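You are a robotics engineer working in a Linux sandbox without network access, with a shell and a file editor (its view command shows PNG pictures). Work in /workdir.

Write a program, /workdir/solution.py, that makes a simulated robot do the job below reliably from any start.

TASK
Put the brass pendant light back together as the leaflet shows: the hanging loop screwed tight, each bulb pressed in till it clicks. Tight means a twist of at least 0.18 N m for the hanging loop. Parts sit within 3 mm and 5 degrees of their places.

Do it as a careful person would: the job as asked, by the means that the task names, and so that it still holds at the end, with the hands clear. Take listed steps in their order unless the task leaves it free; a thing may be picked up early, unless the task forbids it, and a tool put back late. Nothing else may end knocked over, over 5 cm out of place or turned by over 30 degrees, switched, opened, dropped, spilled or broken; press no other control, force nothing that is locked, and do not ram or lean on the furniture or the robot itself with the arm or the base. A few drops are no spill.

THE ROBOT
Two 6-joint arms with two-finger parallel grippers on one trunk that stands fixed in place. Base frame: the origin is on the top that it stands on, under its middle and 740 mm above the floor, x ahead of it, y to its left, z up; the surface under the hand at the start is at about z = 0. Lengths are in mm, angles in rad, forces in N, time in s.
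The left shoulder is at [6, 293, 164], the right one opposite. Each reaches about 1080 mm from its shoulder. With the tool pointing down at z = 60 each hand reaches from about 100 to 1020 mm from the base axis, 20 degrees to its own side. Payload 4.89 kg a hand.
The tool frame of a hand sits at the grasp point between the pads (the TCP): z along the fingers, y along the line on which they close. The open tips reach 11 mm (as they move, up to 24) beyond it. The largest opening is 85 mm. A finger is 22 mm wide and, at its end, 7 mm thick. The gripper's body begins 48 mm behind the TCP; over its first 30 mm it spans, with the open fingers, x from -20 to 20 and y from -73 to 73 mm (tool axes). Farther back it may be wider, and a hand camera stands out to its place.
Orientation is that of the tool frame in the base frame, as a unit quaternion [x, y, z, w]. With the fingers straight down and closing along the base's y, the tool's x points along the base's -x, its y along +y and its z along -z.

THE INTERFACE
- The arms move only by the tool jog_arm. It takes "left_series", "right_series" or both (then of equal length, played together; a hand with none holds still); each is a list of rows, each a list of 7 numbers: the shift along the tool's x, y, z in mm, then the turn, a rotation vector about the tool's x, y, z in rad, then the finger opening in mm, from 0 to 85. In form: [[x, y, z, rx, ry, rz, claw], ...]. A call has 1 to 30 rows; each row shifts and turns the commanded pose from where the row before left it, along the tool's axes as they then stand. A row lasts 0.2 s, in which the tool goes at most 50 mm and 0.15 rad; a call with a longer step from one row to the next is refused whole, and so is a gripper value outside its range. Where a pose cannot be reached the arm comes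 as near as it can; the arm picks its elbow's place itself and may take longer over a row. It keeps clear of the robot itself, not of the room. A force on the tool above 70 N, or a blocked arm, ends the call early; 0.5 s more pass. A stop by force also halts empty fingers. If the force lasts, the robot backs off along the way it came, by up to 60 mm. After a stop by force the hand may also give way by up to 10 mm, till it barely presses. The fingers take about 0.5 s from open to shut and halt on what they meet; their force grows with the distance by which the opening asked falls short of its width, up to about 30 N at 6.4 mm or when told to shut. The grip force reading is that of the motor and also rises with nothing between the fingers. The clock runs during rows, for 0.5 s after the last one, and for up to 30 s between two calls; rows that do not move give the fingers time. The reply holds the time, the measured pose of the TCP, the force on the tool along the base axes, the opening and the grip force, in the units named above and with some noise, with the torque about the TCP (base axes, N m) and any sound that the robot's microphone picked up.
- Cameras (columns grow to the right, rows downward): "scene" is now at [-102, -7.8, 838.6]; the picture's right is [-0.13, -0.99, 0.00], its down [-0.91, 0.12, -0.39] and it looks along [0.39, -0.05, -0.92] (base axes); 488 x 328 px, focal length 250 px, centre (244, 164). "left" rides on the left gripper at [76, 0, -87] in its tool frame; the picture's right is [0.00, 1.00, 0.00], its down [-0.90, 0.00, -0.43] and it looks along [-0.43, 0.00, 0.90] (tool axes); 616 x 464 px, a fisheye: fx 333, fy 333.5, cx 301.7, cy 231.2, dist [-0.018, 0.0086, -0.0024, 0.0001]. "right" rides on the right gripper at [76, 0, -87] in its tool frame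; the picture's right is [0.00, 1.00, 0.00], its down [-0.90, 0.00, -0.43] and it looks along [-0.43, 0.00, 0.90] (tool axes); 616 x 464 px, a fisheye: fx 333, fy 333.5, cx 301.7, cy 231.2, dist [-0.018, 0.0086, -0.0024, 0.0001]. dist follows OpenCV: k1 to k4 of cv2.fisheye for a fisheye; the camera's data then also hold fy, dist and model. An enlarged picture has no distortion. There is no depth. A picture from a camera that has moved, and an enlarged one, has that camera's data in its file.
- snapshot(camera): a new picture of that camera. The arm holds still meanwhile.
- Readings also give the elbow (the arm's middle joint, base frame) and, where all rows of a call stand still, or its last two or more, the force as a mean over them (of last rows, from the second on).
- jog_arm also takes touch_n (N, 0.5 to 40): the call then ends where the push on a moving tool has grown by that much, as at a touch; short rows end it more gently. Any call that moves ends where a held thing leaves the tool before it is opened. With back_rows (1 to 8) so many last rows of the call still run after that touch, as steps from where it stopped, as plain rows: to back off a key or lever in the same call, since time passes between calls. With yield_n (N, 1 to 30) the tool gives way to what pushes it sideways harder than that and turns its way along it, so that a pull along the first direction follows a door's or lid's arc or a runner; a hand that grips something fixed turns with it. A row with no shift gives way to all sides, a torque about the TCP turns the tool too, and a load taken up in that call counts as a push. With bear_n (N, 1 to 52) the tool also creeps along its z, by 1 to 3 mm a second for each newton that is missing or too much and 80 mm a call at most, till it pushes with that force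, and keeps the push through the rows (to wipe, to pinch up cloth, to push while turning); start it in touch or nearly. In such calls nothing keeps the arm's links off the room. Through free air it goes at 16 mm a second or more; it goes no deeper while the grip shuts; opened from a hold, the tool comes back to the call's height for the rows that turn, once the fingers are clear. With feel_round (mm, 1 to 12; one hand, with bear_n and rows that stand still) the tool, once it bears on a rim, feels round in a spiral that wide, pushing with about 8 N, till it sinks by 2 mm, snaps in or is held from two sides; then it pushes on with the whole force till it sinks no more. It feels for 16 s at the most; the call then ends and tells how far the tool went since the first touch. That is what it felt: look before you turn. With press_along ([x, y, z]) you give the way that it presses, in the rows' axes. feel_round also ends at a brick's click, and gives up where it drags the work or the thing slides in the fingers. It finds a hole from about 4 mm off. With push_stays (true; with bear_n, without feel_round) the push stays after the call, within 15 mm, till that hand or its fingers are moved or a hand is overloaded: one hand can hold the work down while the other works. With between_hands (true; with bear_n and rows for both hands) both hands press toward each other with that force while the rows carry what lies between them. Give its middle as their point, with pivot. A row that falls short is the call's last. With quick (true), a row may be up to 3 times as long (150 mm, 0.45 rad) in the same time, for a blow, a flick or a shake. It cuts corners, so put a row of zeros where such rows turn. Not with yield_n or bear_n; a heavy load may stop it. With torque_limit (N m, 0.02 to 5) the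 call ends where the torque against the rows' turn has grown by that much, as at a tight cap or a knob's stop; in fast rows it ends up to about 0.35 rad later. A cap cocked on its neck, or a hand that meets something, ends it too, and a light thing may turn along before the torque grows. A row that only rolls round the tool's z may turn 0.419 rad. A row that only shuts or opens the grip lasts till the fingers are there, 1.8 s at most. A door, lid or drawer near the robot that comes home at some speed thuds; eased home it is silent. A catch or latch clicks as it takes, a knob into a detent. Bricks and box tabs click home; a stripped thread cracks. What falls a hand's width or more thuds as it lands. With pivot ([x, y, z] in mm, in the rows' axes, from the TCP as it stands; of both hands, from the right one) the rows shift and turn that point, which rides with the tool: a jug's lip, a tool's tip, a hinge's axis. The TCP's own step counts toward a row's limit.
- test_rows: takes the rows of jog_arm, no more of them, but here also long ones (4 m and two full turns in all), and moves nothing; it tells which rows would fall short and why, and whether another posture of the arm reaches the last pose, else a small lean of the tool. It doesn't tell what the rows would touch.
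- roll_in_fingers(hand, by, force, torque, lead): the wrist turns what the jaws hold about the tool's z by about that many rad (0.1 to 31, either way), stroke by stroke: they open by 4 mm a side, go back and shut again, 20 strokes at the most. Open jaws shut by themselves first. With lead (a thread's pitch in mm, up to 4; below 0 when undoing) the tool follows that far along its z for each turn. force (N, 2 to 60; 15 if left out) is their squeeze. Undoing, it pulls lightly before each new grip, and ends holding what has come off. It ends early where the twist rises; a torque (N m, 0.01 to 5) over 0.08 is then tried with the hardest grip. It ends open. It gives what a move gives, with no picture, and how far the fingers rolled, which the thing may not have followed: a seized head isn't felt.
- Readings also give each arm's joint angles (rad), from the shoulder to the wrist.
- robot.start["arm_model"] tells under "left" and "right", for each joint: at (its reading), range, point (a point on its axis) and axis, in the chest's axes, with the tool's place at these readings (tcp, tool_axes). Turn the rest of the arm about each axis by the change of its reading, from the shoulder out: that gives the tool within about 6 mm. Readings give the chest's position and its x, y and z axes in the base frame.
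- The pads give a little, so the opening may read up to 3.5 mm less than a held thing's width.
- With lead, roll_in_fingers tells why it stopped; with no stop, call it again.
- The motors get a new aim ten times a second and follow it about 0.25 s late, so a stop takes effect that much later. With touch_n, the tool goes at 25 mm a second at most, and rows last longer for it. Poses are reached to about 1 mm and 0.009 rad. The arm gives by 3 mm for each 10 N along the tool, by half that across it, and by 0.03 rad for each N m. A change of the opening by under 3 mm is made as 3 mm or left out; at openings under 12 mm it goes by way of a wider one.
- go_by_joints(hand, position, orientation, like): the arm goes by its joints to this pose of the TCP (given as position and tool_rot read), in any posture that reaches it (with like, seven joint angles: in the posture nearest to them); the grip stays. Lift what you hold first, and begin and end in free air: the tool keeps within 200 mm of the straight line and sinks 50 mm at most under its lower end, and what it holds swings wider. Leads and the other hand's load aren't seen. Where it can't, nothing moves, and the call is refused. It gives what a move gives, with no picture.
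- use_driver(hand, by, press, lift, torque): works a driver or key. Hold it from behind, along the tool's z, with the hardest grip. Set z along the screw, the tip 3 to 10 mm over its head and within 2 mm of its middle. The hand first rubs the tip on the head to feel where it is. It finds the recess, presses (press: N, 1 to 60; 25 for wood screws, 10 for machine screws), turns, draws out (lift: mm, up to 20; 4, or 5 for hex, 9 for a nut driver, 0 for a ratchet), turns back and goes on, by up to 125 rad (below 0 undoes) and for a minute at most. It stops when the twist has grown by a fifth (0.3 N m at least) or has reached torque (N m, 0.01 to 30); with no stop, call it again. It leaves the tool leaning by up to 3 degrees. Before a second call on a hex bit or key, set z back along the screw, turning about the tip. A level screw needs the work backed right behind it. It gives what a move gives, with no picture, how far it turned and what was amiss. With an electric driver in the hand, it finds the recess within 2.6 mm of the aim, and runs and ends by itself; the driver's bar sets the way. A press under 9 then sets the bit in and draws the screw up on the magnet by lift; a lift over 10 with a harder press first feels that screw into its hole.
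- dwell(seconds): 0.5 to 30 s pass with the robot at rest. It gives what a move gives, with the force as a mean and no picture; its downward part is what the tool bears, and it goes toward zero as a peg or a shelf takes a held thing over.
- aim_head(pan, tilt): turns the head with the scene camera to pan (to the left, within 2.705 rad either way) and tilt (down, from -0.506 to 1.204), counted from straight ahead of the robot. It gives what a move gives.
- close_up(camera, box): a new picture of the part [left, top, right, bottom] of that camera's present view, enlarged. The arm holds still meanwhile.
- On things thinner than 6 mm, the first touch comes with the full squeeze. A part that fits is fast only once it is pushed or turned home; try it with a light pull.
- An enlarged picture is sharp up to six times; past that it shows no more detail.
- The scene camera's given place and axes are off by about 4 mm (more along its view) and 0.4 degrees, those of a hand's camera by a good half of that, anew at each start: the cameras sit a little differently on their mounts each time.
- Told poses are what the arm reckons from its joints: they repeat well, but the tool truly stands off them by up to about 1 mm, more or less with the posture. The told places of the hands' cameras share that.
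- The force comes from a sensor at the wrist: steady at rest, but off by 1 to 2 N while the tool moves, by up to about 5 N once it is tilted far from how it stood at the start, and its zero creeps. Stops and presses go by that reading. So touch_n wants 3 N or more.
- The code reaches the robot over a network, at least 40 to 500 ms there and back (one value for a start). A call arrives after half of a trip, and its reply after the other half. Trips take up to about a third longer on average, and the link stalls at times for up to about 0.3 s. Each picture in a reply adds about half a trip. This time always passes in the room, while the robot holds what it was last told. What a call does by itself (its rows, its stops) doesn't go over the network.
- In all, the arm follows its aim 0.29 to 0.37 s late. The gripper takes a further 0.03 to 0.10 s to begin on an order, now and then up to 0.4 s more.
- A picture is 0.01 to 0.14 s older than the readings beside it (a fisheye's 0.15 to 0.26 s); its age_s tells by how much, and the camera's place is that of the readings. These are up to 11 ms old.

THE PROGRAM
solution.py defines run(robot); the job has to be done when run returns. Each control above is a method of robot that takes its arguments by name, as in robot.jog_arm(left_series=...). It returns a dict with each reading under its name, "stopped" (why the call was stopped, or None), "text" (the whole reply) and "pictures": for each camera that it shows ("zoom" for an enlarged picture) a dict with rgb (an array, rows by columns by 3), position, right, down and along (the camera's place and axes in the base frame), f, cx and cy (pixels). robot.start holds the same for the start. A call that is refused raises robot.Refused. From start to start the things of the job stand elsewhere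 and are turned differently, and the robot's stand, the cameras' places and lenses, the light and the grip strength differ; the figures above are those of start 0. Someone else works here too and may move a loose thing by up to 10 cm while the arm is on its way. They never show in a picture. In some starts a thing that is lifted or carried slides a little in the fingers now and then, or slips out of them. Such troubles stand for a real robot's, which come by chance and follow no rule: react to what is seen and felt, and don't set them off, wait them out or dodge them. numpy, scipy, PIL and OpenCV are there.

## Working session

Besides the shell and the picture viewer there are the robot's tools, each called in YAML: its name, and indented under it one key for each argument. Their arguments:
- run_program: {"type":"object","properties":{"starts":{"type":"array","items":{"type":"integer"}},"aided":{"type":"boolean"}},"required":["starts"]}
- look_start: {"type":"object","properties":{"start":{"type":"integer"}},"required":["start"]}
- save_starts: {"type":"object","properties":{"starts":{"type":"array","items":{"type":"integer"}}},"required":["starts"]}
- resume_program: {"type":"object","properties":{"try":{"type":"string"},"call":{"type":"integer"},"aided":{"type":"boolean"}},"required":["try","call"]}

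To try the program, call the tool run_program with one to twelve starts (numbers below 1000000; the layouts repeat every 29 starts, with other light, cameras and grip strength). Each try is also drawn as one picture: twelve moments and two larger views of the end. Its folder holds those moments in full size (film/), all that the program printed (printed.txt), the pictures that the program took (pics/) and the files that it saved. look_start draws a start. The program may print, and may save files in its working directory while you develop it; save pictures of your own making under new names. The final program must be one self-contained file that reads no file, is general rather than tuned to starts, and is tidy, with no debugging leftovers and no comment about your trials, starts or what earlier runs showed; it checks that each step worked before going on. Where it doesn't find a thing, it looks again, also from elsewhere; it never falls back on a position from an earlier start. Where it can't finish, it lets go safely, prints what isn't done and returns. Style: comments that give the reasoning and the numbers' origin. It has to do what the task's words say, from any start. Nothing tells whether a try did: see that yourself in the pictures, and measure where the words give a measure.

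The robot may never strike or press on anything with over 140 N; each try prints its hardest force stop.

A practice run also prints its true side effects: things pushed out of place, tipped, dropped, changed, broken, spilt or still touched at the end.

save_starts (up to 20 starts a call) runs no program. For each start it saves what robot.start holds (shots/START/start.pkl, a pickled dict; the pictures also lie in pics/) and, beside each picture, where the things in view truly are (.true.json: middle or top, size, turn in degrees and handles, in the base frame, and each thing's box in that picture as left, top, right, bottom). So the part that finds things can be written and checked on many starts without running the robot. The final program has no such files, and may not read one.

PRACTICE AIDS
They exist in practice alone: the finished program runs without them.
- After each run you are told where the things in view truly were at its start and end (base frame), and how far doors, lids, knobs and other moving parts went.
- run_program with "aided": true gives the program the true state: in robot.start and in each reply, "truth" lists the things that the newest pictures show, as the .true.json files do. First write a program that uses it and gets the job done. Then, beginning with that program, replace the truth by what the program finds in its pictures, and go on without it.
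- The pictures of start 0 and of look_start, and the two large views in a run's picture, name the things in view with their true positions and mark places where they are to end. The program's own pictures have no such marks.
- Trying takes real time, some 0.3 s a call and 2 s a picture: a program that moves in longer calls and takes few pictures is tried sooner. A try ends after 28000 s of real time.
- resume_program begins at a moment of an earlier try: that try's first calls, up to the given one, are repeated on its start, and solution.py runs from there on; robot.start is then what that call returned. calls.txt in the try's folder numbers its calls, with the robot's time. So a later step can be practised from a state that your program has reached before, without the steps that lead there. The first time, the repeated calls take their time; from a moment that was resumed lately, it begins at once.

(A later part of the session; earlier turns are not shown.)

```bash
cd /workdir; wc -l src/* dev/*; cat src/a_head.py src/b_shapes.py src/c_things.py
```

```text
    64 src/a_head.py
   119 src/b_shapes.py
   188 src/c_things.py
   246 src/d_kin.py
    90 src/e_arm.py
   186 src/f_camera.py
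   230 src/g_find.py
    35 src/g_fit.py
   290 src/h_plan.py
   119 dev/base0.py
    37 dev/c1.py
    25 dev/c2.py
    12 dev/c3.py
    12 dev/c4.py
    18 dev/e1.py
    17 dev/e2.py
    26 dev/e3.py
    27 dev/e4.py
    24 dev/e5.py
    75 dev/lib.py
     3 dev/mk.sh
    20 dev/mont.py
    18 dev/p1.py
    12 dev/p2.py
     9 dev/p3.py
     4 dev/par.sh
    16 dev/rect.py
    59 dev/refine.py
     5 dev/sheet.py
    22 dev/x1.py
    11 dev/x2.py
    12 dev/x3.py
    13 dev/x4.py
    13 dev/x5.py
    24 dev/x6.py
    14 dev/x7.py
    83 dev/xc.py
  2178 total
"""Put the brass pendant light back together, in the order of its leaflet:
column, collar and hanging loop on the centre rod, then dishes, sleeves, bulbs and shades on the arms.

Lengths are in mm, angles in rad, forces in N; places are in the robot's base frame.
"""
import copy
import itertools
import re

import cv2
import numpy as np
from scipy.ndimage import gaussian_filter1d, map_coordinates
from scipy.optimize import least_squares
from scipy.spatial.transform import Rotation


class Trouble(Exception):
    """A step did not come out as it should; the caller looks again and tries anew."""


def vec(*values):
    return np.array(values, float)


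UP = vec(0, 0, 1)


def norm(v):
    return np.linalg.norm(v, axis=-1)


def unit(v):
    return v / np.maximum(norm(v), 1e-9)[..., None]


def turn(rotation_vector):
    return Rotation.from_rotvec(rotation_vector).as_matrix()


def turn_between(first, second):
    """The rotation vector, in the axes of `first`, that leads to `second`."""
    return Rotation.from_matrix(first.T @ second).as_rotvec()


def heading(angle):
    return vec(np.cos(angle), np.sin(angle), 0)


def headings(angles):
    return np.stack([np.cos(angles), np.sin(angles), 0 * angles], -1)


def tool_axes(yaw, lean=0.0):
    """Fingers down, the camera on the side opposite to `yaw`; `lean` swings the fingers toward `yaw`."""
    return turn(yaw * UP) @ turn(vec(0, -lean, 0)) @ np.diag([-1.0, 1.0, -1.0])


def axes_about(axis):
    """Axes with z along `axis` and x as nearly downward as it can be (so y is level)."""
    down = -UP + axis * axis[2]
    x = unit(down) if norm(down) > 1e-6 else vec(1, 0, 0)
    return np.stack([x, np.cross(axis, x), axis], 1)


# ----------------------------------------------------------------------------------------------
# Shapes
# ----------------------------------------------------------------------------------------------

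CIRCLE = headings(np.arange(24) * np.pi / 12)
WIRE_GAP = 1.5  # bodies are painted as closed wires that lie this far apart


def to_capsules(points, capsules):
    """Distance from each point to the nearest of the capsules (end, end, radius)."""
    nearest = np.full(points.shape[:-1], np.inf)
    for start, end, radius in capsules:
        if np.ndim(start) > 1:  # a link that moves along with the rows of points
            start, end = start[:, None], end[:, None]
        along, offset = end - start, points - start
        share = np.clip((offset * along).sum(-1) / np.maximum((along * along).sum(-1), 1e-9), 0, 1)
        nearest = np.minimum(nearest, norm(offset - share[..., None] * along) - radius)
    return nearest


class Solid:
    """A body that is round about its z axis, from the corners (height, radius) of its cut face."""

    CELL, MARGIN = 0.2, 75.0

    def __init__(self, *corners):
        self.corners = np.array(corners, float)
        self.wires = np.array([height * UP + max(radius - WIRE_GAP / 2, 0) * CIRCLE
                               for start, end in zip(self.corners, np.roll(self.corners, -1, 0))
                               for height, radius in np.linspace(start, end, int(norm(end - start) / WIRE_GAP) + 1, False)])
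        # The distance from the body is kept as a table over height and radius.
        self.low = self.corners[:, 0].min() - self.MARGIN
        cells = np.round((self.corners[:, ::-1] - vec(0, self.low)) / self.CELL).astype(np.int32)
        body = cv2.fillPoly(np.zeros(cells.max(0)[::-1] + int(self.MARGIN / self.CELL), np.uint8), [cells], 1)
        outside, inside = (cv2.distanceTransform(mask, cv2.DIST_L2, cv2.DIST_MASK_PRECISE) for mask in (1 - body, body))
        self.distances = self.CELL * (outside - np.maximum(inside - 1, 0))

    def distance(self, points):
        """How far points lie outside the body, up to MARGIN; below 0 inside."""
        row = np.clip((points[..., 2] - self.low) / self.CELL + 0.5, 0, self.distances.shape[0] - 1)
        column = np.minimum(np.hypot(points[..., 0], points[..., 1]) / self.CELL + 0.5, self.distances.shape[1] - 1)
        return self.distances[row.astype(int), column.astype(int)]

    def edges(self, camera, spacing=1.5):
        """Points and directions on the creases and on the outline as seen from `camera`, hidden ones too."""
        corners, bearing, away = self.corners, np.arctan2(camera[1], camera[0]), max(norm(camera[:2]), 1e-6)
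        sides = np.roll(corners, -1, 0) - corners
        normals = unit(np.stack([-sides[:, 1], sides[:, 0]], 1))
        points, directions = [np.zeros((0, 3))], [np.zeros((0, 3))]
        for (height, radius), side, normal, before in zip(corners, sides, normals, np.roll(normals, 1, 0)):
            if radius > 0:
                angles = np.linspace(0, 2 * np.pi, int(2 * np.pi * radius / spacing), endpoint=False)
                facing = [n[0] * (camera[2] - height) + n[1] * (away * np.cos(angles) - radius) for n in (before, normal)]
                crease = normal @ before < 0.8
                angles = bearing + angles[(facing[0] * facing[1] < 0) | crease & (np.maximum(*facing) > 0)]
                points.append(radius * headings(angles) + height * UP)
                directions.append(headings(angles + np.pi / 2))
            if abs(normal[1]) > 1e-6 and max(radius, radius + side[1]) > 0:
                cosine = (normal[1] * radius + normal[0] * (height - camera[2])) / (normal[1] * away)
                count = int(norm(side) / spacing + 0.5)
                for sign in (-1, 1) if abs(cosine) < 1 and count else ():
                    out = heading(bearing + sign * np.arccos(cosine))
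                    run = side[0] * UP + side[1] * out
                    points.append(radius * out + height * UP + np.outer((np.arange(count) + 0.5) / count, run))
                    directions.append(np.tile(unit(run), (count, 1)))
        return np.vstack(points), np.vstack(directions)


class Ring:
    """The ring of the hanging loop, in the plane of y and z."""

    def __init__(self, height, radius, tube):
        self.middle, self.radius, self.tube = height * UP, radius, tube
        self.wires = np.array([self.middle + vec(x, 0, 0) + (radius + out) * CIRCLE[:, [2, 0, 1]]
                               for x, out, _ in (tube - WIRE_GAP / 2) * CIRCLE[::2]])

    def distance(self, points):
        return np.hypot(norm((points - self.middle)[..., 1:]) - self.radius, points[..., 0]) - self.tube

    def edges(self, camera, spacing=1.5):
        outward = headings(np.arange(0, 2 * np.pi, spacing / self.radius))[:, [2, 0, 1]]
        line, directions = self.middle + self.radius * outward, np.cross(vec(1, 0, 0), outward)
        aside = self.tube * unit(np.cross(directions, camera - line))
        return np.vstack([line + aside, line - aside]), np.vstack([directions, directions])


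class Box:
    """A box that stands on the table."""

    def __init__(self, centre, yaw, half, top):
        self.centre, self.axes, self.half, self.top = centre, turn(yaw * UP), half, top

    def distance(self, points):
        local = (points - self.centre) @ self.axes
        over = np.concatenate([abs(local[:, :2]) - self.half, local[:, 2:] - self.top], 1)
        return norm(np.maximum(over, 0)) + np.minimum(over.max(1), 0)

    def wires(self):
        square, half = np.clip(2 * CIRCLE, -1, 1), self.half - WIRE_GAP / 2
        top = [square * (*(half - inset), 0) + self.top * UP for inset in np.arange(0, half.min(), WIRE_GAP)]
        sides = [square * (*half, 0) + height * UP for height in np.arange(0, self.top, WIRE_GAP)]
        return self.centre + np.array(top + sides) @ self.axes.T


class Placed:
    """Bodies at a place in the room."""

    def __init__(self, bodies, origin, axes=np.eye(3)):
        self.bodies, self.origin, self.axes = bodies, origin, axes

    def distance(self, points):
        found = np.full(len(points), Solid.MARGIN)
        near = (abs(points[:, 0] - self.origin[0]) < 180) & (abs(points[:, 1] - self.origin[1]) < 180)
        if near.any():
            local = (points[near] - self.origin) @ self.axes
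            found[near] = np.min([body.distance(local) for body in self.bodies], 0)
        return found


# ----------------------------------------------------------------------------------------------
# The lamp and its parts. All sizes were measured in enlarged pictures of the things themselves.
# ----------------------------------------------------------------------------------------------

PLATE_HALF, PLATE_TOP = vec(50, 50), 14.0  # the wooden plate that holds the lamp on the table
ROD_TOP, SOCKET_TOP = 160.0, 116.0
ARM_REACH, TUBE_RADIUS = 105.0, 4.5        # from the rod to each of the three sockets
ARM_LINE = ((28, 47), (45, 52), (72, 25), (98, 24), (105, 45))  # a lamp arm: (from the rod, height)
RACK_HALF, RACK_TOP = vec(22, 75), 13.0
HUB = Solid((14, 0), (14, 26), (53, 26), (57, 16), (62, 16), (62, 5), (159, 5), (160, 4), (160, 0))
SOCKET = Solid((45, 0), (45, 8.5), (62.9, 8.5), (62.9, 16.9), (66, 16.9), (66, 8.5), (115, 8.5), (116, 7.5),
               (116, 5.75), (115.1, 4.86), (105, 4.86), (105, 0))
LEAFLET_HALF, LEAFLET_DEPTH, LEAFLET_TOP = 210.0, 193.0, 265.0


class Colour:
    """A range of colours, as (lightness, red against green, blue against green).

    They are logarithms and are taken against the green table close by, which cancels the light and
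    the camera's colour cast. The range runs from a colour in shadow to the same in full light.
    """

    def __init__(self, dark, bright, spread):
        self.dark, self.bright, self.spread = (np.array(v, np.float32) for v in (dark, bright, spread))

    def match(self, tint):
        """1 within the range, falling to 0.5 at `spread` from it."""
        lit = np.clip((tint[..., :1] - self.dark[0]) / (self.bright[0] - self.dark[0]), 0, 1)
        off = (((tint - self.dark - lit * (self.bright - self.dark)) / self.spread) ** 2).sum(-1)
        return 1 / (1 + off * off * off)


GREEN = Colour((-0.8, 0, -0.01), (0.2, 0, 0), (0.4, 0.05, 0.06))
BLUE = Colour((-0.8, -0.2, 0.5), (0.4, -0.25, 0.7), (0.6, 0.35, 0.35))
BRASS = Colour((-0.7, 0.3, -0.55), (0.9, 0.27, -0.25), (0.5, 0.15, 0.28))
AMBER = Colour((-0.6, 0.57, -0.9), (0.4, 0.57, -0.75), (0.5, 0.17, 0.6))
IVORY = Colour((-0.9, 0.22, -0.25), (1.0, 0.18, -0.03), (0.4, 0.09, 0.1))
WHITE = Colour((0.3, 0.16, 0.05), (1.3, 0.16, 0.1), (0.35, 0.07, 0.08))
FROSTED = Colour((0.05, 0.085, 0.03), (0.75, 0.13, 0.12), (0.3, 0.055, 0.07))
WOOD = Colour((-0.5, 0.47, -0.36), (0.8, 0.42, -0.24), (0.5, 0.14, 0.17))
BRASS_OR_WOOD = Colour((-0.7, 0.4, -0.55), (0.9, 0.38, -0.3), (0.5, 0.26, 0.35))
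UPRIGHT, UPSIDE_DOWN = np.pi / 2, -np.pi / 2


class Kind:
    """A kind of part. All are round about their axis, but for the ring of the hanging loop.

    wall, bore: the outside from the lower end up and the inside from there down, as (height, radius)
    rests:      how it can rest on the table, as the rise of its axis; the first is the usual one
    grips:      the heights at which the pads can take it, the best first
    end_grips:  (height, width) for pads that overlap only one of its ends, enough to move it when it lies
    inset:      how far the fingertips reach past that point
    seat:       the height of its lower end on the finished lamp
    """

    def __init__(self, name, count, colour, wall, bore, rests, grips, inset, seat, end_grips=(), ring=None):
        self.name, self.count, self.colour, self.rests = name, count, colour, rests
        self.bodies = [Solid(*wall, *bore)] + ([ring] if ring else [])
        self.wires = np.vstack([body.wires for body in self.bodies])
        self.profile = np.array(wall, float)
        if ring:
            angles = np.linspace(-0.9, np.pi / 2, 7)
            self.profile = np.vstack([wall, (ring.radius + ring.tube) * headings(angles)[:, 1::-1] + (ring.middle[2], 0)])
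        self.height, self.radius = self.profile[-1, 0], self.profile[:, 1].max()
        self.grips, self.end_grips, self.inset, self.seat = grips, end_grips, inset, seat
        self.either_way_up = np.allclose(self.profile, (self.profile * (-1, 1) + (self.height, 0))[::-1])

    def radius_at(self, height):
        return np.interp(height, *self.profile.T)

    def width_at(self, grip):
        return 2 * self.radius_at(grip + np.arange(-6, 7)).max()

    def resting(self, place, rise, yaw=0.0):
        """A part of this kind on the table, with its middle over `place`."""
        axis = heading(yaw) * np.cos(rise) + UP * np.sin(rise)
        part = Part(self, vec(*place[:2], 0) - axis * self.height / 2, axis)
        part.origin[2] -= part.wires()[..., 2].min() - WIRE_GAP / 2 * np.cos(rise)
        return part


COLUMN = Kind("blue glass column", 1, BLUE,
              [(0, 16), (5.5, 16), (7.8, 12.7), (14, 18.9), (22, 21.9), (32, 21.9), (42.5, 17.6), (51, 13), (70, 13)],
              [(70, 6.7), (68.8, 5.5), (1.2, 5.5), (0, 6.7)], (UPRIGHT, 0, UPSIDE_DOWN), grips=(62, 27), inset=8, seat=62)
COLLAR = Kind("brass collar", 1, BRASS, [(0, 13), (5, 18), (15, 18), (20, 13)],
              [(20, 6.7), (18.8, 5.5), (1.2, 5.5), (0, 6.7)], (UPRIGHT, 0), grips=(10,), inset=7, seat=132)
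LOOP = Kind("hanging loop", 1, BRASS, [(0, 12), (1, 12.9), (14, 12.9), (17, 10)], [(17, 0), (12, 0), (12, 5.9), (0, 5.9)],
            (-0.3, UPRIGHT), grips=(9,), inset=6, seat=159, end_grips=((37, 31.3),), ring=Ring(30.8, 12.7, 2.95))
DISH = Kind("amber glass dish", 3, AMBER, [(0, 27.2), (2.15, 29.4), (14.2, 29.4)],
            [(14.2, 26.85), (5.45, 25.35), (4.1, 8.95), (0, 8.95)], (UPRIGHT, 0, UPSIDE_DOWN), grips=(8,), inset=6, seat=66)
SLEEVE = Kind("candle sleeve", 3, IVORY, [(0, 12.2), (44.5, 12.2)], [(44.5, 9.9), (43.5, 8.95), (1, 8.95), (0, 9.9)],
              (UPRIGHT, 0), grips=(34, 22), inset=10, seat=70.5)
BULB = Kind("candle bulb", 3, WHITE,
            [(0, 3.6), (9.5, 3.6), (9.55, 6.55), (13.15, 6.55), (20.15, 9.55), (33.05, 9.55), (44.25, 5), (47.15, 0.1)],
            [(47.15, 0), (0, 0)], (0,), grips=(27,), inset=8, seat=106.7, end_grips=((2, 13.1), (17, 19.1), (37, 19.1)))
SHADE = Kind("frosted glass shade", 3, FROSTED,
             [(0, 24.5), (13.8, 24.5), (38.9, 28.85), (58.4, 28.85), (87.3, 24.05), (99.8, 25.85)],
             [(99.8, 23.55), (87.3, 21.75), (58.4, 26.55), (38.9, 26.55), (13.8, 22.2), (0, 22.2)],
             (UPRIGHT, 0, UPSIDE_DOWN), grips=(63, 40), inset=14, seat=70.5)
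LEAFLET_ORDER = (COLUMN, COLLAR, LOOP, DISH, SLEEVE, BULB, SHADE)


class Part:
    """One part: `origin` is the middle of its lower end, `axis` points from there to its upper end."""

    def __init__(self, kind, origin, axis=UP):
        self.kind, self.origin, self.axis = kind, np.array(origin, float), np.array(axis, float)

    @property
    def middle(self):
        return self.origin + self.axis * self.kind.height / 2

    @property
    def standing(self):
        return abs(self.axis[2]) > 0.9

    def wires(self):
        return self.origin + self.kind.wires @ axes_about(self.axis).T

    def distance(self, points):
        return Placed(self.kind.bodies, self.origin, axes_about(self.axis)).distance(points)

    def balls(self):
        """Balls (x, y, z, radius) that fill the part's outline: rings of them where it is wide."""
        frame, balls = axes_about(self.axis), []
        size = min(9.0, self.kind.height / 2)
        for height in np.linspace(size, self.kind.height - size, int(self.kind.height / 12) + 1):
            centre = self.origin + height * self.axis
            radius = self.kind.radius_at(np.linspace(height - 5, height + 5, 3)).max()
            if radius < 14:
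                balls.append([*centre, radius])
            else:
                balls += [[*(centre + frame @ heading(a) * (radius - size)), size + 1]
                          for a in np.arange(0, 2 * np.pi, np.pi / 5)]
        return np.array(balls)


class Lamp:
    """The fixed body of the lamp."""

    def __init__(self, centre, yaw):
        self.centre, self.yaw = vec(centre[0], centre[1], 0), yaw
        self.plate = Box(self.centre, yaw, PLATE_HALF, PLATE_TOP)

    def arm_direction(self, peg):
        return heading(self.yaw + peg * 2 * np.pi / 3)

    def peg(self, peg):
        """The foot point of the rod (peg None) or of socket 0, 1 or 2."""
        return self.centre if peg is None else self.centre + ARM_REACH * self.arm_direction(peg)

    def tubes(self):
        """The three bent arms as (end, end, radius)."""
        lines = [[self.centre + reach * self.arm_direction(peg) + height * UP for reach, height in ARM_LINE] for peg in range(3)]
        return [(start, end, TUBE_RADIUS) for line in lines for start, end in zip(line, line[1:])]

    def wires(self):
        return np.vstack([self.centre + HUB.wires, self.plate.wires()] + [self.peg(peg) + SOCKET.wires for peg in range(3)]
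                         + [np.linspace(start, end, 20)[:, None] + (radius - 1) * CIRCLE for start, end, radius in self.tubes()])

    def distance(self, points):
        found = np.full(len(points), Solid.MARGIN)
        near = (norm(points[:, :2] - self.centre[:2]) < ARM_REACH + 95) & (points[:, 2] < ROD_TOP + 75)
        points = points[near]
        found[near] = np.min([HUB.distance(points - self.centre), self.plate.distance(points), to_capsules(points, self.tubes())]
                             + [SOCKET.distance(points - self.peg(peg)) for peg in range(3)], 0)
        return found


class Leaflet:
    """The leaflet on its stand, a wedge: `edge` is the middle of its lower edge, from where it leans back along `yaw`."""

    def __init__(self, edge, yaw):
        self.edge, self.axes = edge, turn(yaw * UP)

    def distance(self, points):
        back, along, up = ((points - self.edge) @ self.axes).T
        sheet = (up * LEAFLET_DEPTH - back * LEAFLET_TOP) / np.hypot(LEAFLET_DEPTH, LEAFLET_TOP)
        return np.max([sheet, -back, back - LEAFLET_DEPTH - 30, abs(along) - LEAFLET_HALF, up - LEAFLET_TOP], 0) - 3

    def balls(self):
        """Balls that cover the sheet and the wedge's two ends."""
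        points = np.array([(back, along, up * back / LEAFLET_DEPTH) for back in np.linspace(0, LEAFLET_DEPTH, 34)
                           for along in np.linspace(-LEAFLET_HALF, LEAFLET_HALF, 43)
                           for up in ((LEAFLET_TOP,) if abs(along) < LEAFLET_HALF else np.linspace(0, LEAFLET_TOP, 20))])
        return np.c_[self.edge + points @ self.axes.T, np.full(len(points), 8.0)]
```

```bash
cd /workdir; cat src/d_kin.py src/e_arm.py
```

```text
# ----------------------------------------------------------------------------------------------
# The arms. Link lengths and joint ranges are those of robot.start["arm_model"]; its third joint
# is fixed and left out. Link thicknesses and the gripper's shape were measured in pictures.
# ----------------------------------------------------------------------------------------------

SIDE = {"left": 1, "right": -1}
OTHER = {"left": "right", "right": "left"}
SHOULDER = {hand: vec(60, 420 * side, 164) for hand, side in SIDE.items()}
UPPER_ARM, FOREARM, WRIST_OFFSET, WRIST_LINK, HAND_LENGTH = 425.0, 392.0, 134.0, 100.0, 242.0
# The ranges less a little. The elbow and the middle wrist joint also stay off their stretched
# positions, where a small step of the tool needs a large one of the joints.
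JOINT_LOW = vec(-2.92, -1.60, 0.30, -1.10, 0.30, -3.00)
JOINT_HIGH = vec(2.92, 1.90, 2.82, 4.70, 2.84, 3.00)


def arm_chain(hand, joints):
    """For rows of joint angles: the TCP, the tool's axes and the links as (end, end, radius)."""
    side, q = SIDE[hand], np.atleast_2d(joints).T[..., None]
    ahead = np.cos(q[0]) * vec(1, 0, 0) - side * np.sin(q[0]) * vec(0, 1, 0)
    across = -side * np.cross(UP, ahead)

    def ray(angle):
        return np.sin(angle) * ahead + np.cos(angle) * UP

    shoulder = SHOULDER[hand] + 0 * ahead
    elbow = shoulder + UPPER_ARM * ray(q[1])
    first = elbow + FOREARM * ray(q[1] + q[2]) + 7 * across
    second = first + (WRIST_OFFSET - 7) * across
    pitch = q[1] + q[2] - q[3] + np.pi / 2
    link = ray(pitch)
    third = second + WRIST_LINK * link
    z = ray(pitch + np.pi / 2) * np.sin(q[4]) + across * np.cos(q[4])
    x = -link * np.cos(q[5]) + side * np.cross(z, link) * np.sin(q[5])
    links = [(shoulder - 130 * UP, shoulder + 10 * UP, 64), (shoulder + 38 * across, shoulder + 152 * across, 61),
             (shoulder + 138 * across, elbow + 138 * across, 52), (elbow + 10 * across, elbow + 150 * across, 60),
             (elbow + 7 * across, first, 42), (first - 20 * across, second, 41),
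             (second - 15 * link, third, 41), (third - 15 * z, third + 110 * z, 40)]
    return third + HAND_LENGTH * z, np.stack([x, np.cross(z, x), z], -1), links


def tool_pose(hand, joints):
    position, axes, _ = arm_chain(hand, joints)
    return position[0], axes[0]


def solve_joints(hand, positions, axes):
    """Joint angles for rows of tool poses, elbow up as at the start; NaN where there are none."""
    side, positions = SIDE[hand], np.atleast_2d(positions)
    axes = np.broadcast_to(axes, (len(positions), 3, 3))
    x, z = axes[..., 0], axes[..., 2]
    wrist = positions - HAND_LENGTH * z - SHOULDER[hand]
    with np.errstate(invalid="ignore"):
        bearing = np.arctan2(wrist[:, 1], wrist[:, 0]) + side * np.arcsin(WRIST_OFFSET / norm(wrist[:, :2]))
        ahead = np.stack([np.cos(bearing), np.sin(bearing), 0 * bearing], 1)
        across = -side * np.cross(UP, ahead)
        bend = np.arccos(np.clip((z * across).sum(1), -1, 1))
        pitch = np.arctan2(-z[:, 2], (z * ahead).sum(1))
        link = np.sin(pitch)[:, None] * ahead + np.cos(pitch)[:, None] * UP
        wrist = wrist - WRIST_LINK * link
        out, up = (wrist * ahead).sum(1), wrist[:, 2]
        elbow = np.arccos((out ** 2 + up ** 2 - UPPER_ARM ** 2 - FOREARM ** 2) / (2 * UPPER_ARM * FOREARM))
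        lift = np.arctan2(out, up) - np.arctan2(FOREARM * np.sin(elbow), UPPER_ARM + FOREARM * np.cos(elbow))
        roll = np.arctan2(side * (np.cross(link, x) * z).sum(1), -(link * x).sum(1))
        joints = np.stack([-side * bearing, lift, elbow, lift + elbow - pitch + np.pi / 2, bend, roll], 1)
        middle = (JOINT_LOW + JOINT_HIGH) / 2
        joints = (joints - middle + np.pi) % (2 * np.pi) - np.pi + middle
        joints[~((joints >= JOINT_LOW) & (joints <= JOINT_HIGH)).all(1)] = np.nan
    return joints


def fingertip(opening):
    """How far the tips reach past the TCP: they swing on 57 mm links, 11 mm when open, 24 when shut."""
    return np.sqrt(57.15 ** 2 - (opening / 2 - 5.1) ** 2) - 32.8


def hand_balls(opening):
    """The gripper with its camera as balls (x, y, z, radius) in the tool's axes."""
    half, tip = opening / 2, fingertip(opening)
    finger = [(x, half + 3.4, tip - z, 3.5) for x in (-7.7, -2.6, 2.6, 7.7) for z in np.linspace(3.5, 38, 7)]
    finger += [(x, half + 9.6, tip - z, 3.8) for x in (-4, 4) for z in np.linspace(10, 40, 6)]
    joint, knuckle = vec(half + 7, tip - 44), vec(half + 25, tip - 50)
    for start, end, reach in ((joint, knuckle, 7), (joint, vec(12, -77), 12),
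                              (knuckle, vec(55 + 0.13 * opening, -62 - 0.27 * opening), 10)):
        finger += [(x, *point, 8) for x in (-reach, 0, reach) for point in np.linspace(start, end, 4)]
    body = [(0, y, -63, 15) for y in (-14, 0, 14)] + [(0, y, -85, 20) for y in (-44, -22, 0, 22, 44)]
    body += [(*(27 * heading(a))[:2], -113, 13) for a in np.arange(8) * np.pi / 4]
    body += [(-42, 0, -95, 19), (-42, 0, -110, 19), (52, 0, -116, 9), (82, 0, -99, 24)]
    return np.vstack([finger, np.array(finger) * vec(1, -1, 1, 1), body])


# ----------------------------------------------------------------------------------------------
# What the arms must keep clear of
# ----------------------------------------------------------------------------------------------

ROBOT_MARGIN = 22.0  # kept from the other arm; the robot itself refuses poses at about 15 mm
SELF_MARGIN = 30.0   # kept from the own base and upper arm; the robot refuses poses at 10 to 35 mm
LINK_MARGIN = 10.0   # the links are known less well than the hand, so they keep this much more
MAST = [(vec(0, 0, 100), vec(-180, 0, 850), 24), (vec(-150, 0, 850), vec(-110, 0, 850), 70)] \
    + [(vec(-115, y, 95), vec(60, y, 95), 14) for y in (-19, 0, 19)]
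ROBOT_FEET = [Placed([Solid((0, 0), (0, radius), (top, radius), (top, 0))], place * (1, 1, 0))
              for place, radius, top in ((0 * UP, 53, 90), (SHOULDER["left"], 77, 35), (SHOULDER["right"], 77, 35))]
ROOM_REACH = 780.0   # shelves and other benches begin some 850 mm to either side of the lamp


def robot_balls(joints, openings):
    """The whole robot as balls (x, y, z, radius), from each hand's joint angles and opening."""
    capsules, balls = MAST + [(0 * UP, 80 * UP, 53)], []
    for hand in SIDE:
        position, axes, links = arm_chain(hand, joints[hand])
        capsules = capsules + [(start[0], end[0], radius) for start, end, radius in links]
        balls += [[*(position[0] + axes[0] @ ball[:3]), ball[3]] for ball in hand_balls(openings[hand])[:-1]]
        balls += [[*(SHOULDER[hand] * (1, 1, 0) + 60 * out + 17 * UP), 20] for out in CIRCLE]
    balls += [[*point, radius] for start, end, radius in capsules
              for point in np.linspace(start, end, int(2 * norm(end - start) / radius) + 2)]
    return np.array(balls)


class Obstacles:
    """The room as one arm meets it, with the other arm at rest. Each of the `things` tells its distance from points."""

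    def __init__(self, hand, other_joints, things, middle=0.0):
        self.hand, self.things, self.middle = hand, list(things) + ROBOT_FEET, middle
        position, axes, links = arm_chain(OTHER[hand], other_joints)
        self.other_arm = [(start[0], end[0], radius) for start, end, radius in links]
        self.other_arm += [(position[0] + axes[0] @ vec(*start), position[0] + axes[0] @ vec(*end), radius)
                           for start, end, radius in (((0, -50, -5), (0, 50, -5), 30), ((0, -55, -60), (0, 55, -60), 35),
                                                      ((-40, 0, -100), (82, 0, -100), 26))]

    def to_things(self, points):
        """Distance from points to the things on the table and to the camera mast."""
        nearest = to_capsules(points, MAST)
        low = points[:, 2] < LEAFLET_TOP + Solid.MARGIN
        near = points[low]
        nearest[low] = np.minimum(nearest[low], np.min([thing.distance(near) for thing in self.things], 0))
        return nearest

    def clearance(self, joints, opening, load=None):
        """For rows of joint angles: the smallest gap to anything, less the margins; -99 without a pose.

        load: balls in the tool's axes for a part in the fingers. The table counts only when it
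        would be touched, because the fingertips have to come within a millimetre or two of it.
        """
        joints = np.atleast_2d(joints)
        result = np.full(len(joints), -99.0)
        valid = ~np.isnan(joints).any(1)
        if not valid.any():
            return result
        position, axes, links = arm_chain(self.hand, joints[valid])
        balls = hand_balls(opening) if load is None else np.vstack([hand_balls(opening), load])
        points, radii = [position[:, None] + np.einsum("nij,mj->nmi", axes, balls[:, :3])], [balls[:, 3]]
        for start, end, radius in links[:0:-1]:
            shares = np.linspace(0, 1, int(norm(end[0] - start[0]) / 36) + 2)[:, None]
            points.append(start[:, None] + shares * (end - start)[:, None])
            radii.append(np.full(len(shares), float(radius)))
        in_hand, in_wrist = len(balls), sum(len(r) for r in radii[:4])
        points, radii = np.concatenate(points, 1), np.concatenate(radii)
        padded = radii + LINK_MARGIN * (np.arange(len(radii)) >= in_hand)
        gap = (self.to_things(points.reshape(-1, 3)).reshape(points.shape[:2]) - padded).min(1)
        # Every fourth of the small balls is enough against the robot, with its wide margins.
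        few = np.flatnonzero((radii > 9) | (np.arange(len(radii)) % 4 == 0))
        wrist, hand = few[few < in_wrist], few[few < in_hand]
        robot = np.min([(to_capsules(points[:, few], self.other_arm) - radii[few]).min(1) - ROBOT_MARGIN,
                        (to_capsules(points[:, wrist], links[:3]) - radii[wrist]).min(1) - SELF_MARGIN,
                        (to_capsules(points[:, hand], links[3:5]) - radii[hand]).min(1) - ROBOT_MARGIN], 0)
        robot = np.minimum(robot, ROOM_REACH - (abs(points[..., 1] - self.middle) + radii).max(1))
        # Where the margins to the robot are kept, they shall not pass for a narrow gap.
        gap = np.minimum(gap, np.where(robot < 0, robot, robot + 12))
        floor = (points[..., 2] - padded - 5 * (radii > 12)).min(1)
        result[valid] = np.where(floor < 0.3, np.minimum(gap, floor - 1), gap)
        return result


# ----------------------------------------------------------------------------------------------
# Paths
# ----------------------------------------------------------------------------------------------

ROW_SHIFT, ROW_TURN = 48.0, 0.145  # just under the limits of a row


def rows_needed(hand, start, end):
    """How many rows a straight move in joint angles takes."""
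    position, axes, _ = arm_chain(hand, np.linspace(start, end, 9))
    shifts = norm(np.diff(position, axis=0))
    turns = np.arccos(np.clip((np.einsum("nij,nij->n", axes[1:], axes[:-1]) - 1) / 2, -1, 1))
    return max(1, int(np.ceil(8.3 * max(shifts.max() / ROW_SHIFT, turns.max() / ROW_TURN))))


def shifted(hand, joints, shifts):
    """Joint angles for the same tool axes at each of the shifts from the pose of `joints`."""
    position, axes = tool_pose(hand, joints)
    found = solve_joints(hand, position + np.atleast_2d(shifts), axes)
    with np.errstate(invalid="ignore"):
        found[abs(found - joints).max(1) > 1.5] = np.nan  # a joint would have to go the other way round
    return found


def find_path(obstacles, start, goal, opening, load=None):
    """Corner points, in joint angles, of a free path; None if none is found.

    The hand goes straight if it can, else it rises at both ends, no more than it must;
    failing that it goes by way of one more point, drawn at random.
    """
    hand = obstacles.hand
    at_ends = obstacles.clearance([start, goal], opening, load)
    ends = np.array([tool_pose(hand, start)[0], tool_pose(hand, goal)[0]])

    def free(first, second):
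        joints = np.linspace(first, second, 3 * rows_needed(hand, first, second) + 1)
        for some in (joints[2::5], joints):
            if len(some):
                # 15 mm all the way, but no more than an end has itself while the hand is near that end.
                away = norm(arm_chain(hand, some)[0][:, None] - ends)
                if (obstacles.clearance(some, opening, load) < np.minimum(15, (at_ends - 1.5 + away / 6).min(1))).any():
                    return False
        return True

    def raised(joints, level):
        """The steps straight up to this level, as far as they are free."""
        rise = level - tool_pose(hand, joints)[0][2]
        steps = [joints]
        if rise > 5:
            for step in shifted(hand, joints, np.outer(np.linspace(0, rise, int(rise / 47) + 2)[1:], UP)):
                if np.isnan(step).any() or not free(steps[-1], step):
                    break
                steps.append(step)
        return steps

    if free(start, goal):
        return [start, goal]
    options = []
    for level in np.arange(ends[:, 2].min() + 45, max(ends[:, 2].max() + 60, 480), 45):
        options.append((raised(start, level), raised(goal, level)[::-1]))
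        if free(options[-1][0][-1], options[-1][1][0]):
            return options[-1][0] + options[-1][1]
    random = np.random.default_rng(0)
    for spread in (0.3, 0.3, 0.6, 0.6, 1.0, 1.0):
        up, down = options[random.integers(len(options) // 2, len(options))]
        between = up[-1] + random.uniform(0, 1, (60, 6)) * (down[0] - up[-1]) + random.normal(0, spread, (60, 6))
        between = np.clip(between, JOINT_LOW, JOINT_HIGH)
        between = between[obstacles.clearance(between, opening, load) > 15]
        for point in sorted(between, key=lambda q: rows_needed(hand, up[-1], q) + rows_needed(hand, q, down[0])):
            if free(up[-1], point) and free(point, down[0]):
                return up + [point] + down
    return None


class Arm:
    """One arm: turns poses into rows, and keeps track of the commanded pose that rows start from."""

    def __init__(self, robot, hand, readings):
        self.robot, self.hand, self.readings = robot, hand, readings
        self.position, self.axes = self.measured
        self.opening = float(np.clip(self.read("width"), 0, 85))

    def read(self, name):
        return np.array(self.readings[f"{self.hand}_{name}"], float)

    @property
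    def measured(self):
        return self.read("position"), Rotation.from_quat(self.read("tool_rot")).as_matrix()

    @property
    def joints(self):
        return np.delete(self.read("joint angles"), 2)

    def line(self, position, axes=None, step=ROW_SHIFT, start=None):
        """Poses, one for each row, straight to this pose from `start` or the commanded pose."""
        first, first_axes = start or (self.position, self.axes)
        rotation = np.zeros(3) if axes is None else turn_between(first_axes, axes)
        count = int(np.ceil(max(norm(position - first) / step, norm(rotation) / ROW_TURN, 1e-6)))
        return [(first + (position - first) * share, first_axes @ turn(rotation * share))
                for share in np.arange(1, count + 1) / count]

    def along(self, corners, goal):
        """Poses, one for each row, along a path in joint angles and on to the exact pose `goal`."""
        poses = [(self.position, self.axes)]
        for first, second in zip(corners, corners[1:]):
            position, axes, _ = arm_chain(self.hand, np.linspace(first, second, rows_needed(self.hand, first, second) + 1)[1:])
            poses += zip(position, axes)
        poses[-1] = goal
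        return [pose for before, after in zip(poses, poses[1:]) for pose in self.line(*after, step=49.5, start=before)]

    def rows(self, poses, openings):
        before = [(self.position, self.axes)] + list(poses[:-1])
        return [[*map(float, axes.T @ (pose[0] - position)), *map(float, turn_between(axes, pose[1])), float(opening)]
                for (position, axes), pose, opening in zip(before, poses, openings)]

    def can_reach(self, poses):
        """Asks the robot whether it would follow these poses (thinned out to the rows of one call)."""
        poses = [poses[i] for i in np.unique(np.linspace(0, len(poses) - 1, 30).round().astype(int))]
        try:
            reply = self.robot.test_rows(**{f"{self.hand}_series": self.rows(poses, [self.opening] * len(poses))})
        except self.robot.Refused:
            return False
        return "fall short" not in reply["text"]

    def play(self, poses, opening=None, **options):
        """Runs one row for each pose. Returns why the robot stopped early, or None.

        opening: one value for all rows or one for each. Raises Trouble if a pose was out of reach.
        """
        openings = np.broadcast_to(self.opening if opening is None else opening, len(poses))
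        for first in range(0, len(poses), 30):
            some = slice(first, first + 30)
            reply = self.robot.jog_arm(**{f"{self.hand}_series": self.rows(poses[some], openings[some])}, **options)
            self.position, self.axes = poses[some][-1]
            self.opening = float(openings[some][-1])
            self.take(reply)
            if reply["stopped"]:
                return reply["stopped"]
            if "out of reach" in reply["text"]:
                self.position, self.axes = self.measured
                raise Trouble(f"the {self.hand} hand cannot reach a pose: " + reply["text"].splitlines()[-1])
        return None

    def take(self, reply):
        """Notes a reply's readings; after a stop the robot's commanded pose is the measured one."""
        self.readings.update(reply)
        if reply["stopped"]:
            self.position, self.axes = self.measured

    def glide(self, poses, opening=None):
        """A move through free air, where any stop is trouble."""
        stopped = self.play(poses, opening)
        if stopped:
            raise Trouble(f"the {self.hand} hand was stopped: {stopped}")
        # Rounded readings let the reckoned command drift. The arm itself rests within 0.5 mm and
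        # 0.009 rad of the command, so only a part of the difference is taken over.
        position, axes = self.measured
        self.position = self.position + 0.5 * (position - self.position)
        self.axes = self.axes @ turn(0.15 * turn_between(self.axes, axes))

    def stay(self, rows=1):
        return [(self.position, self.axes)] * rows
```

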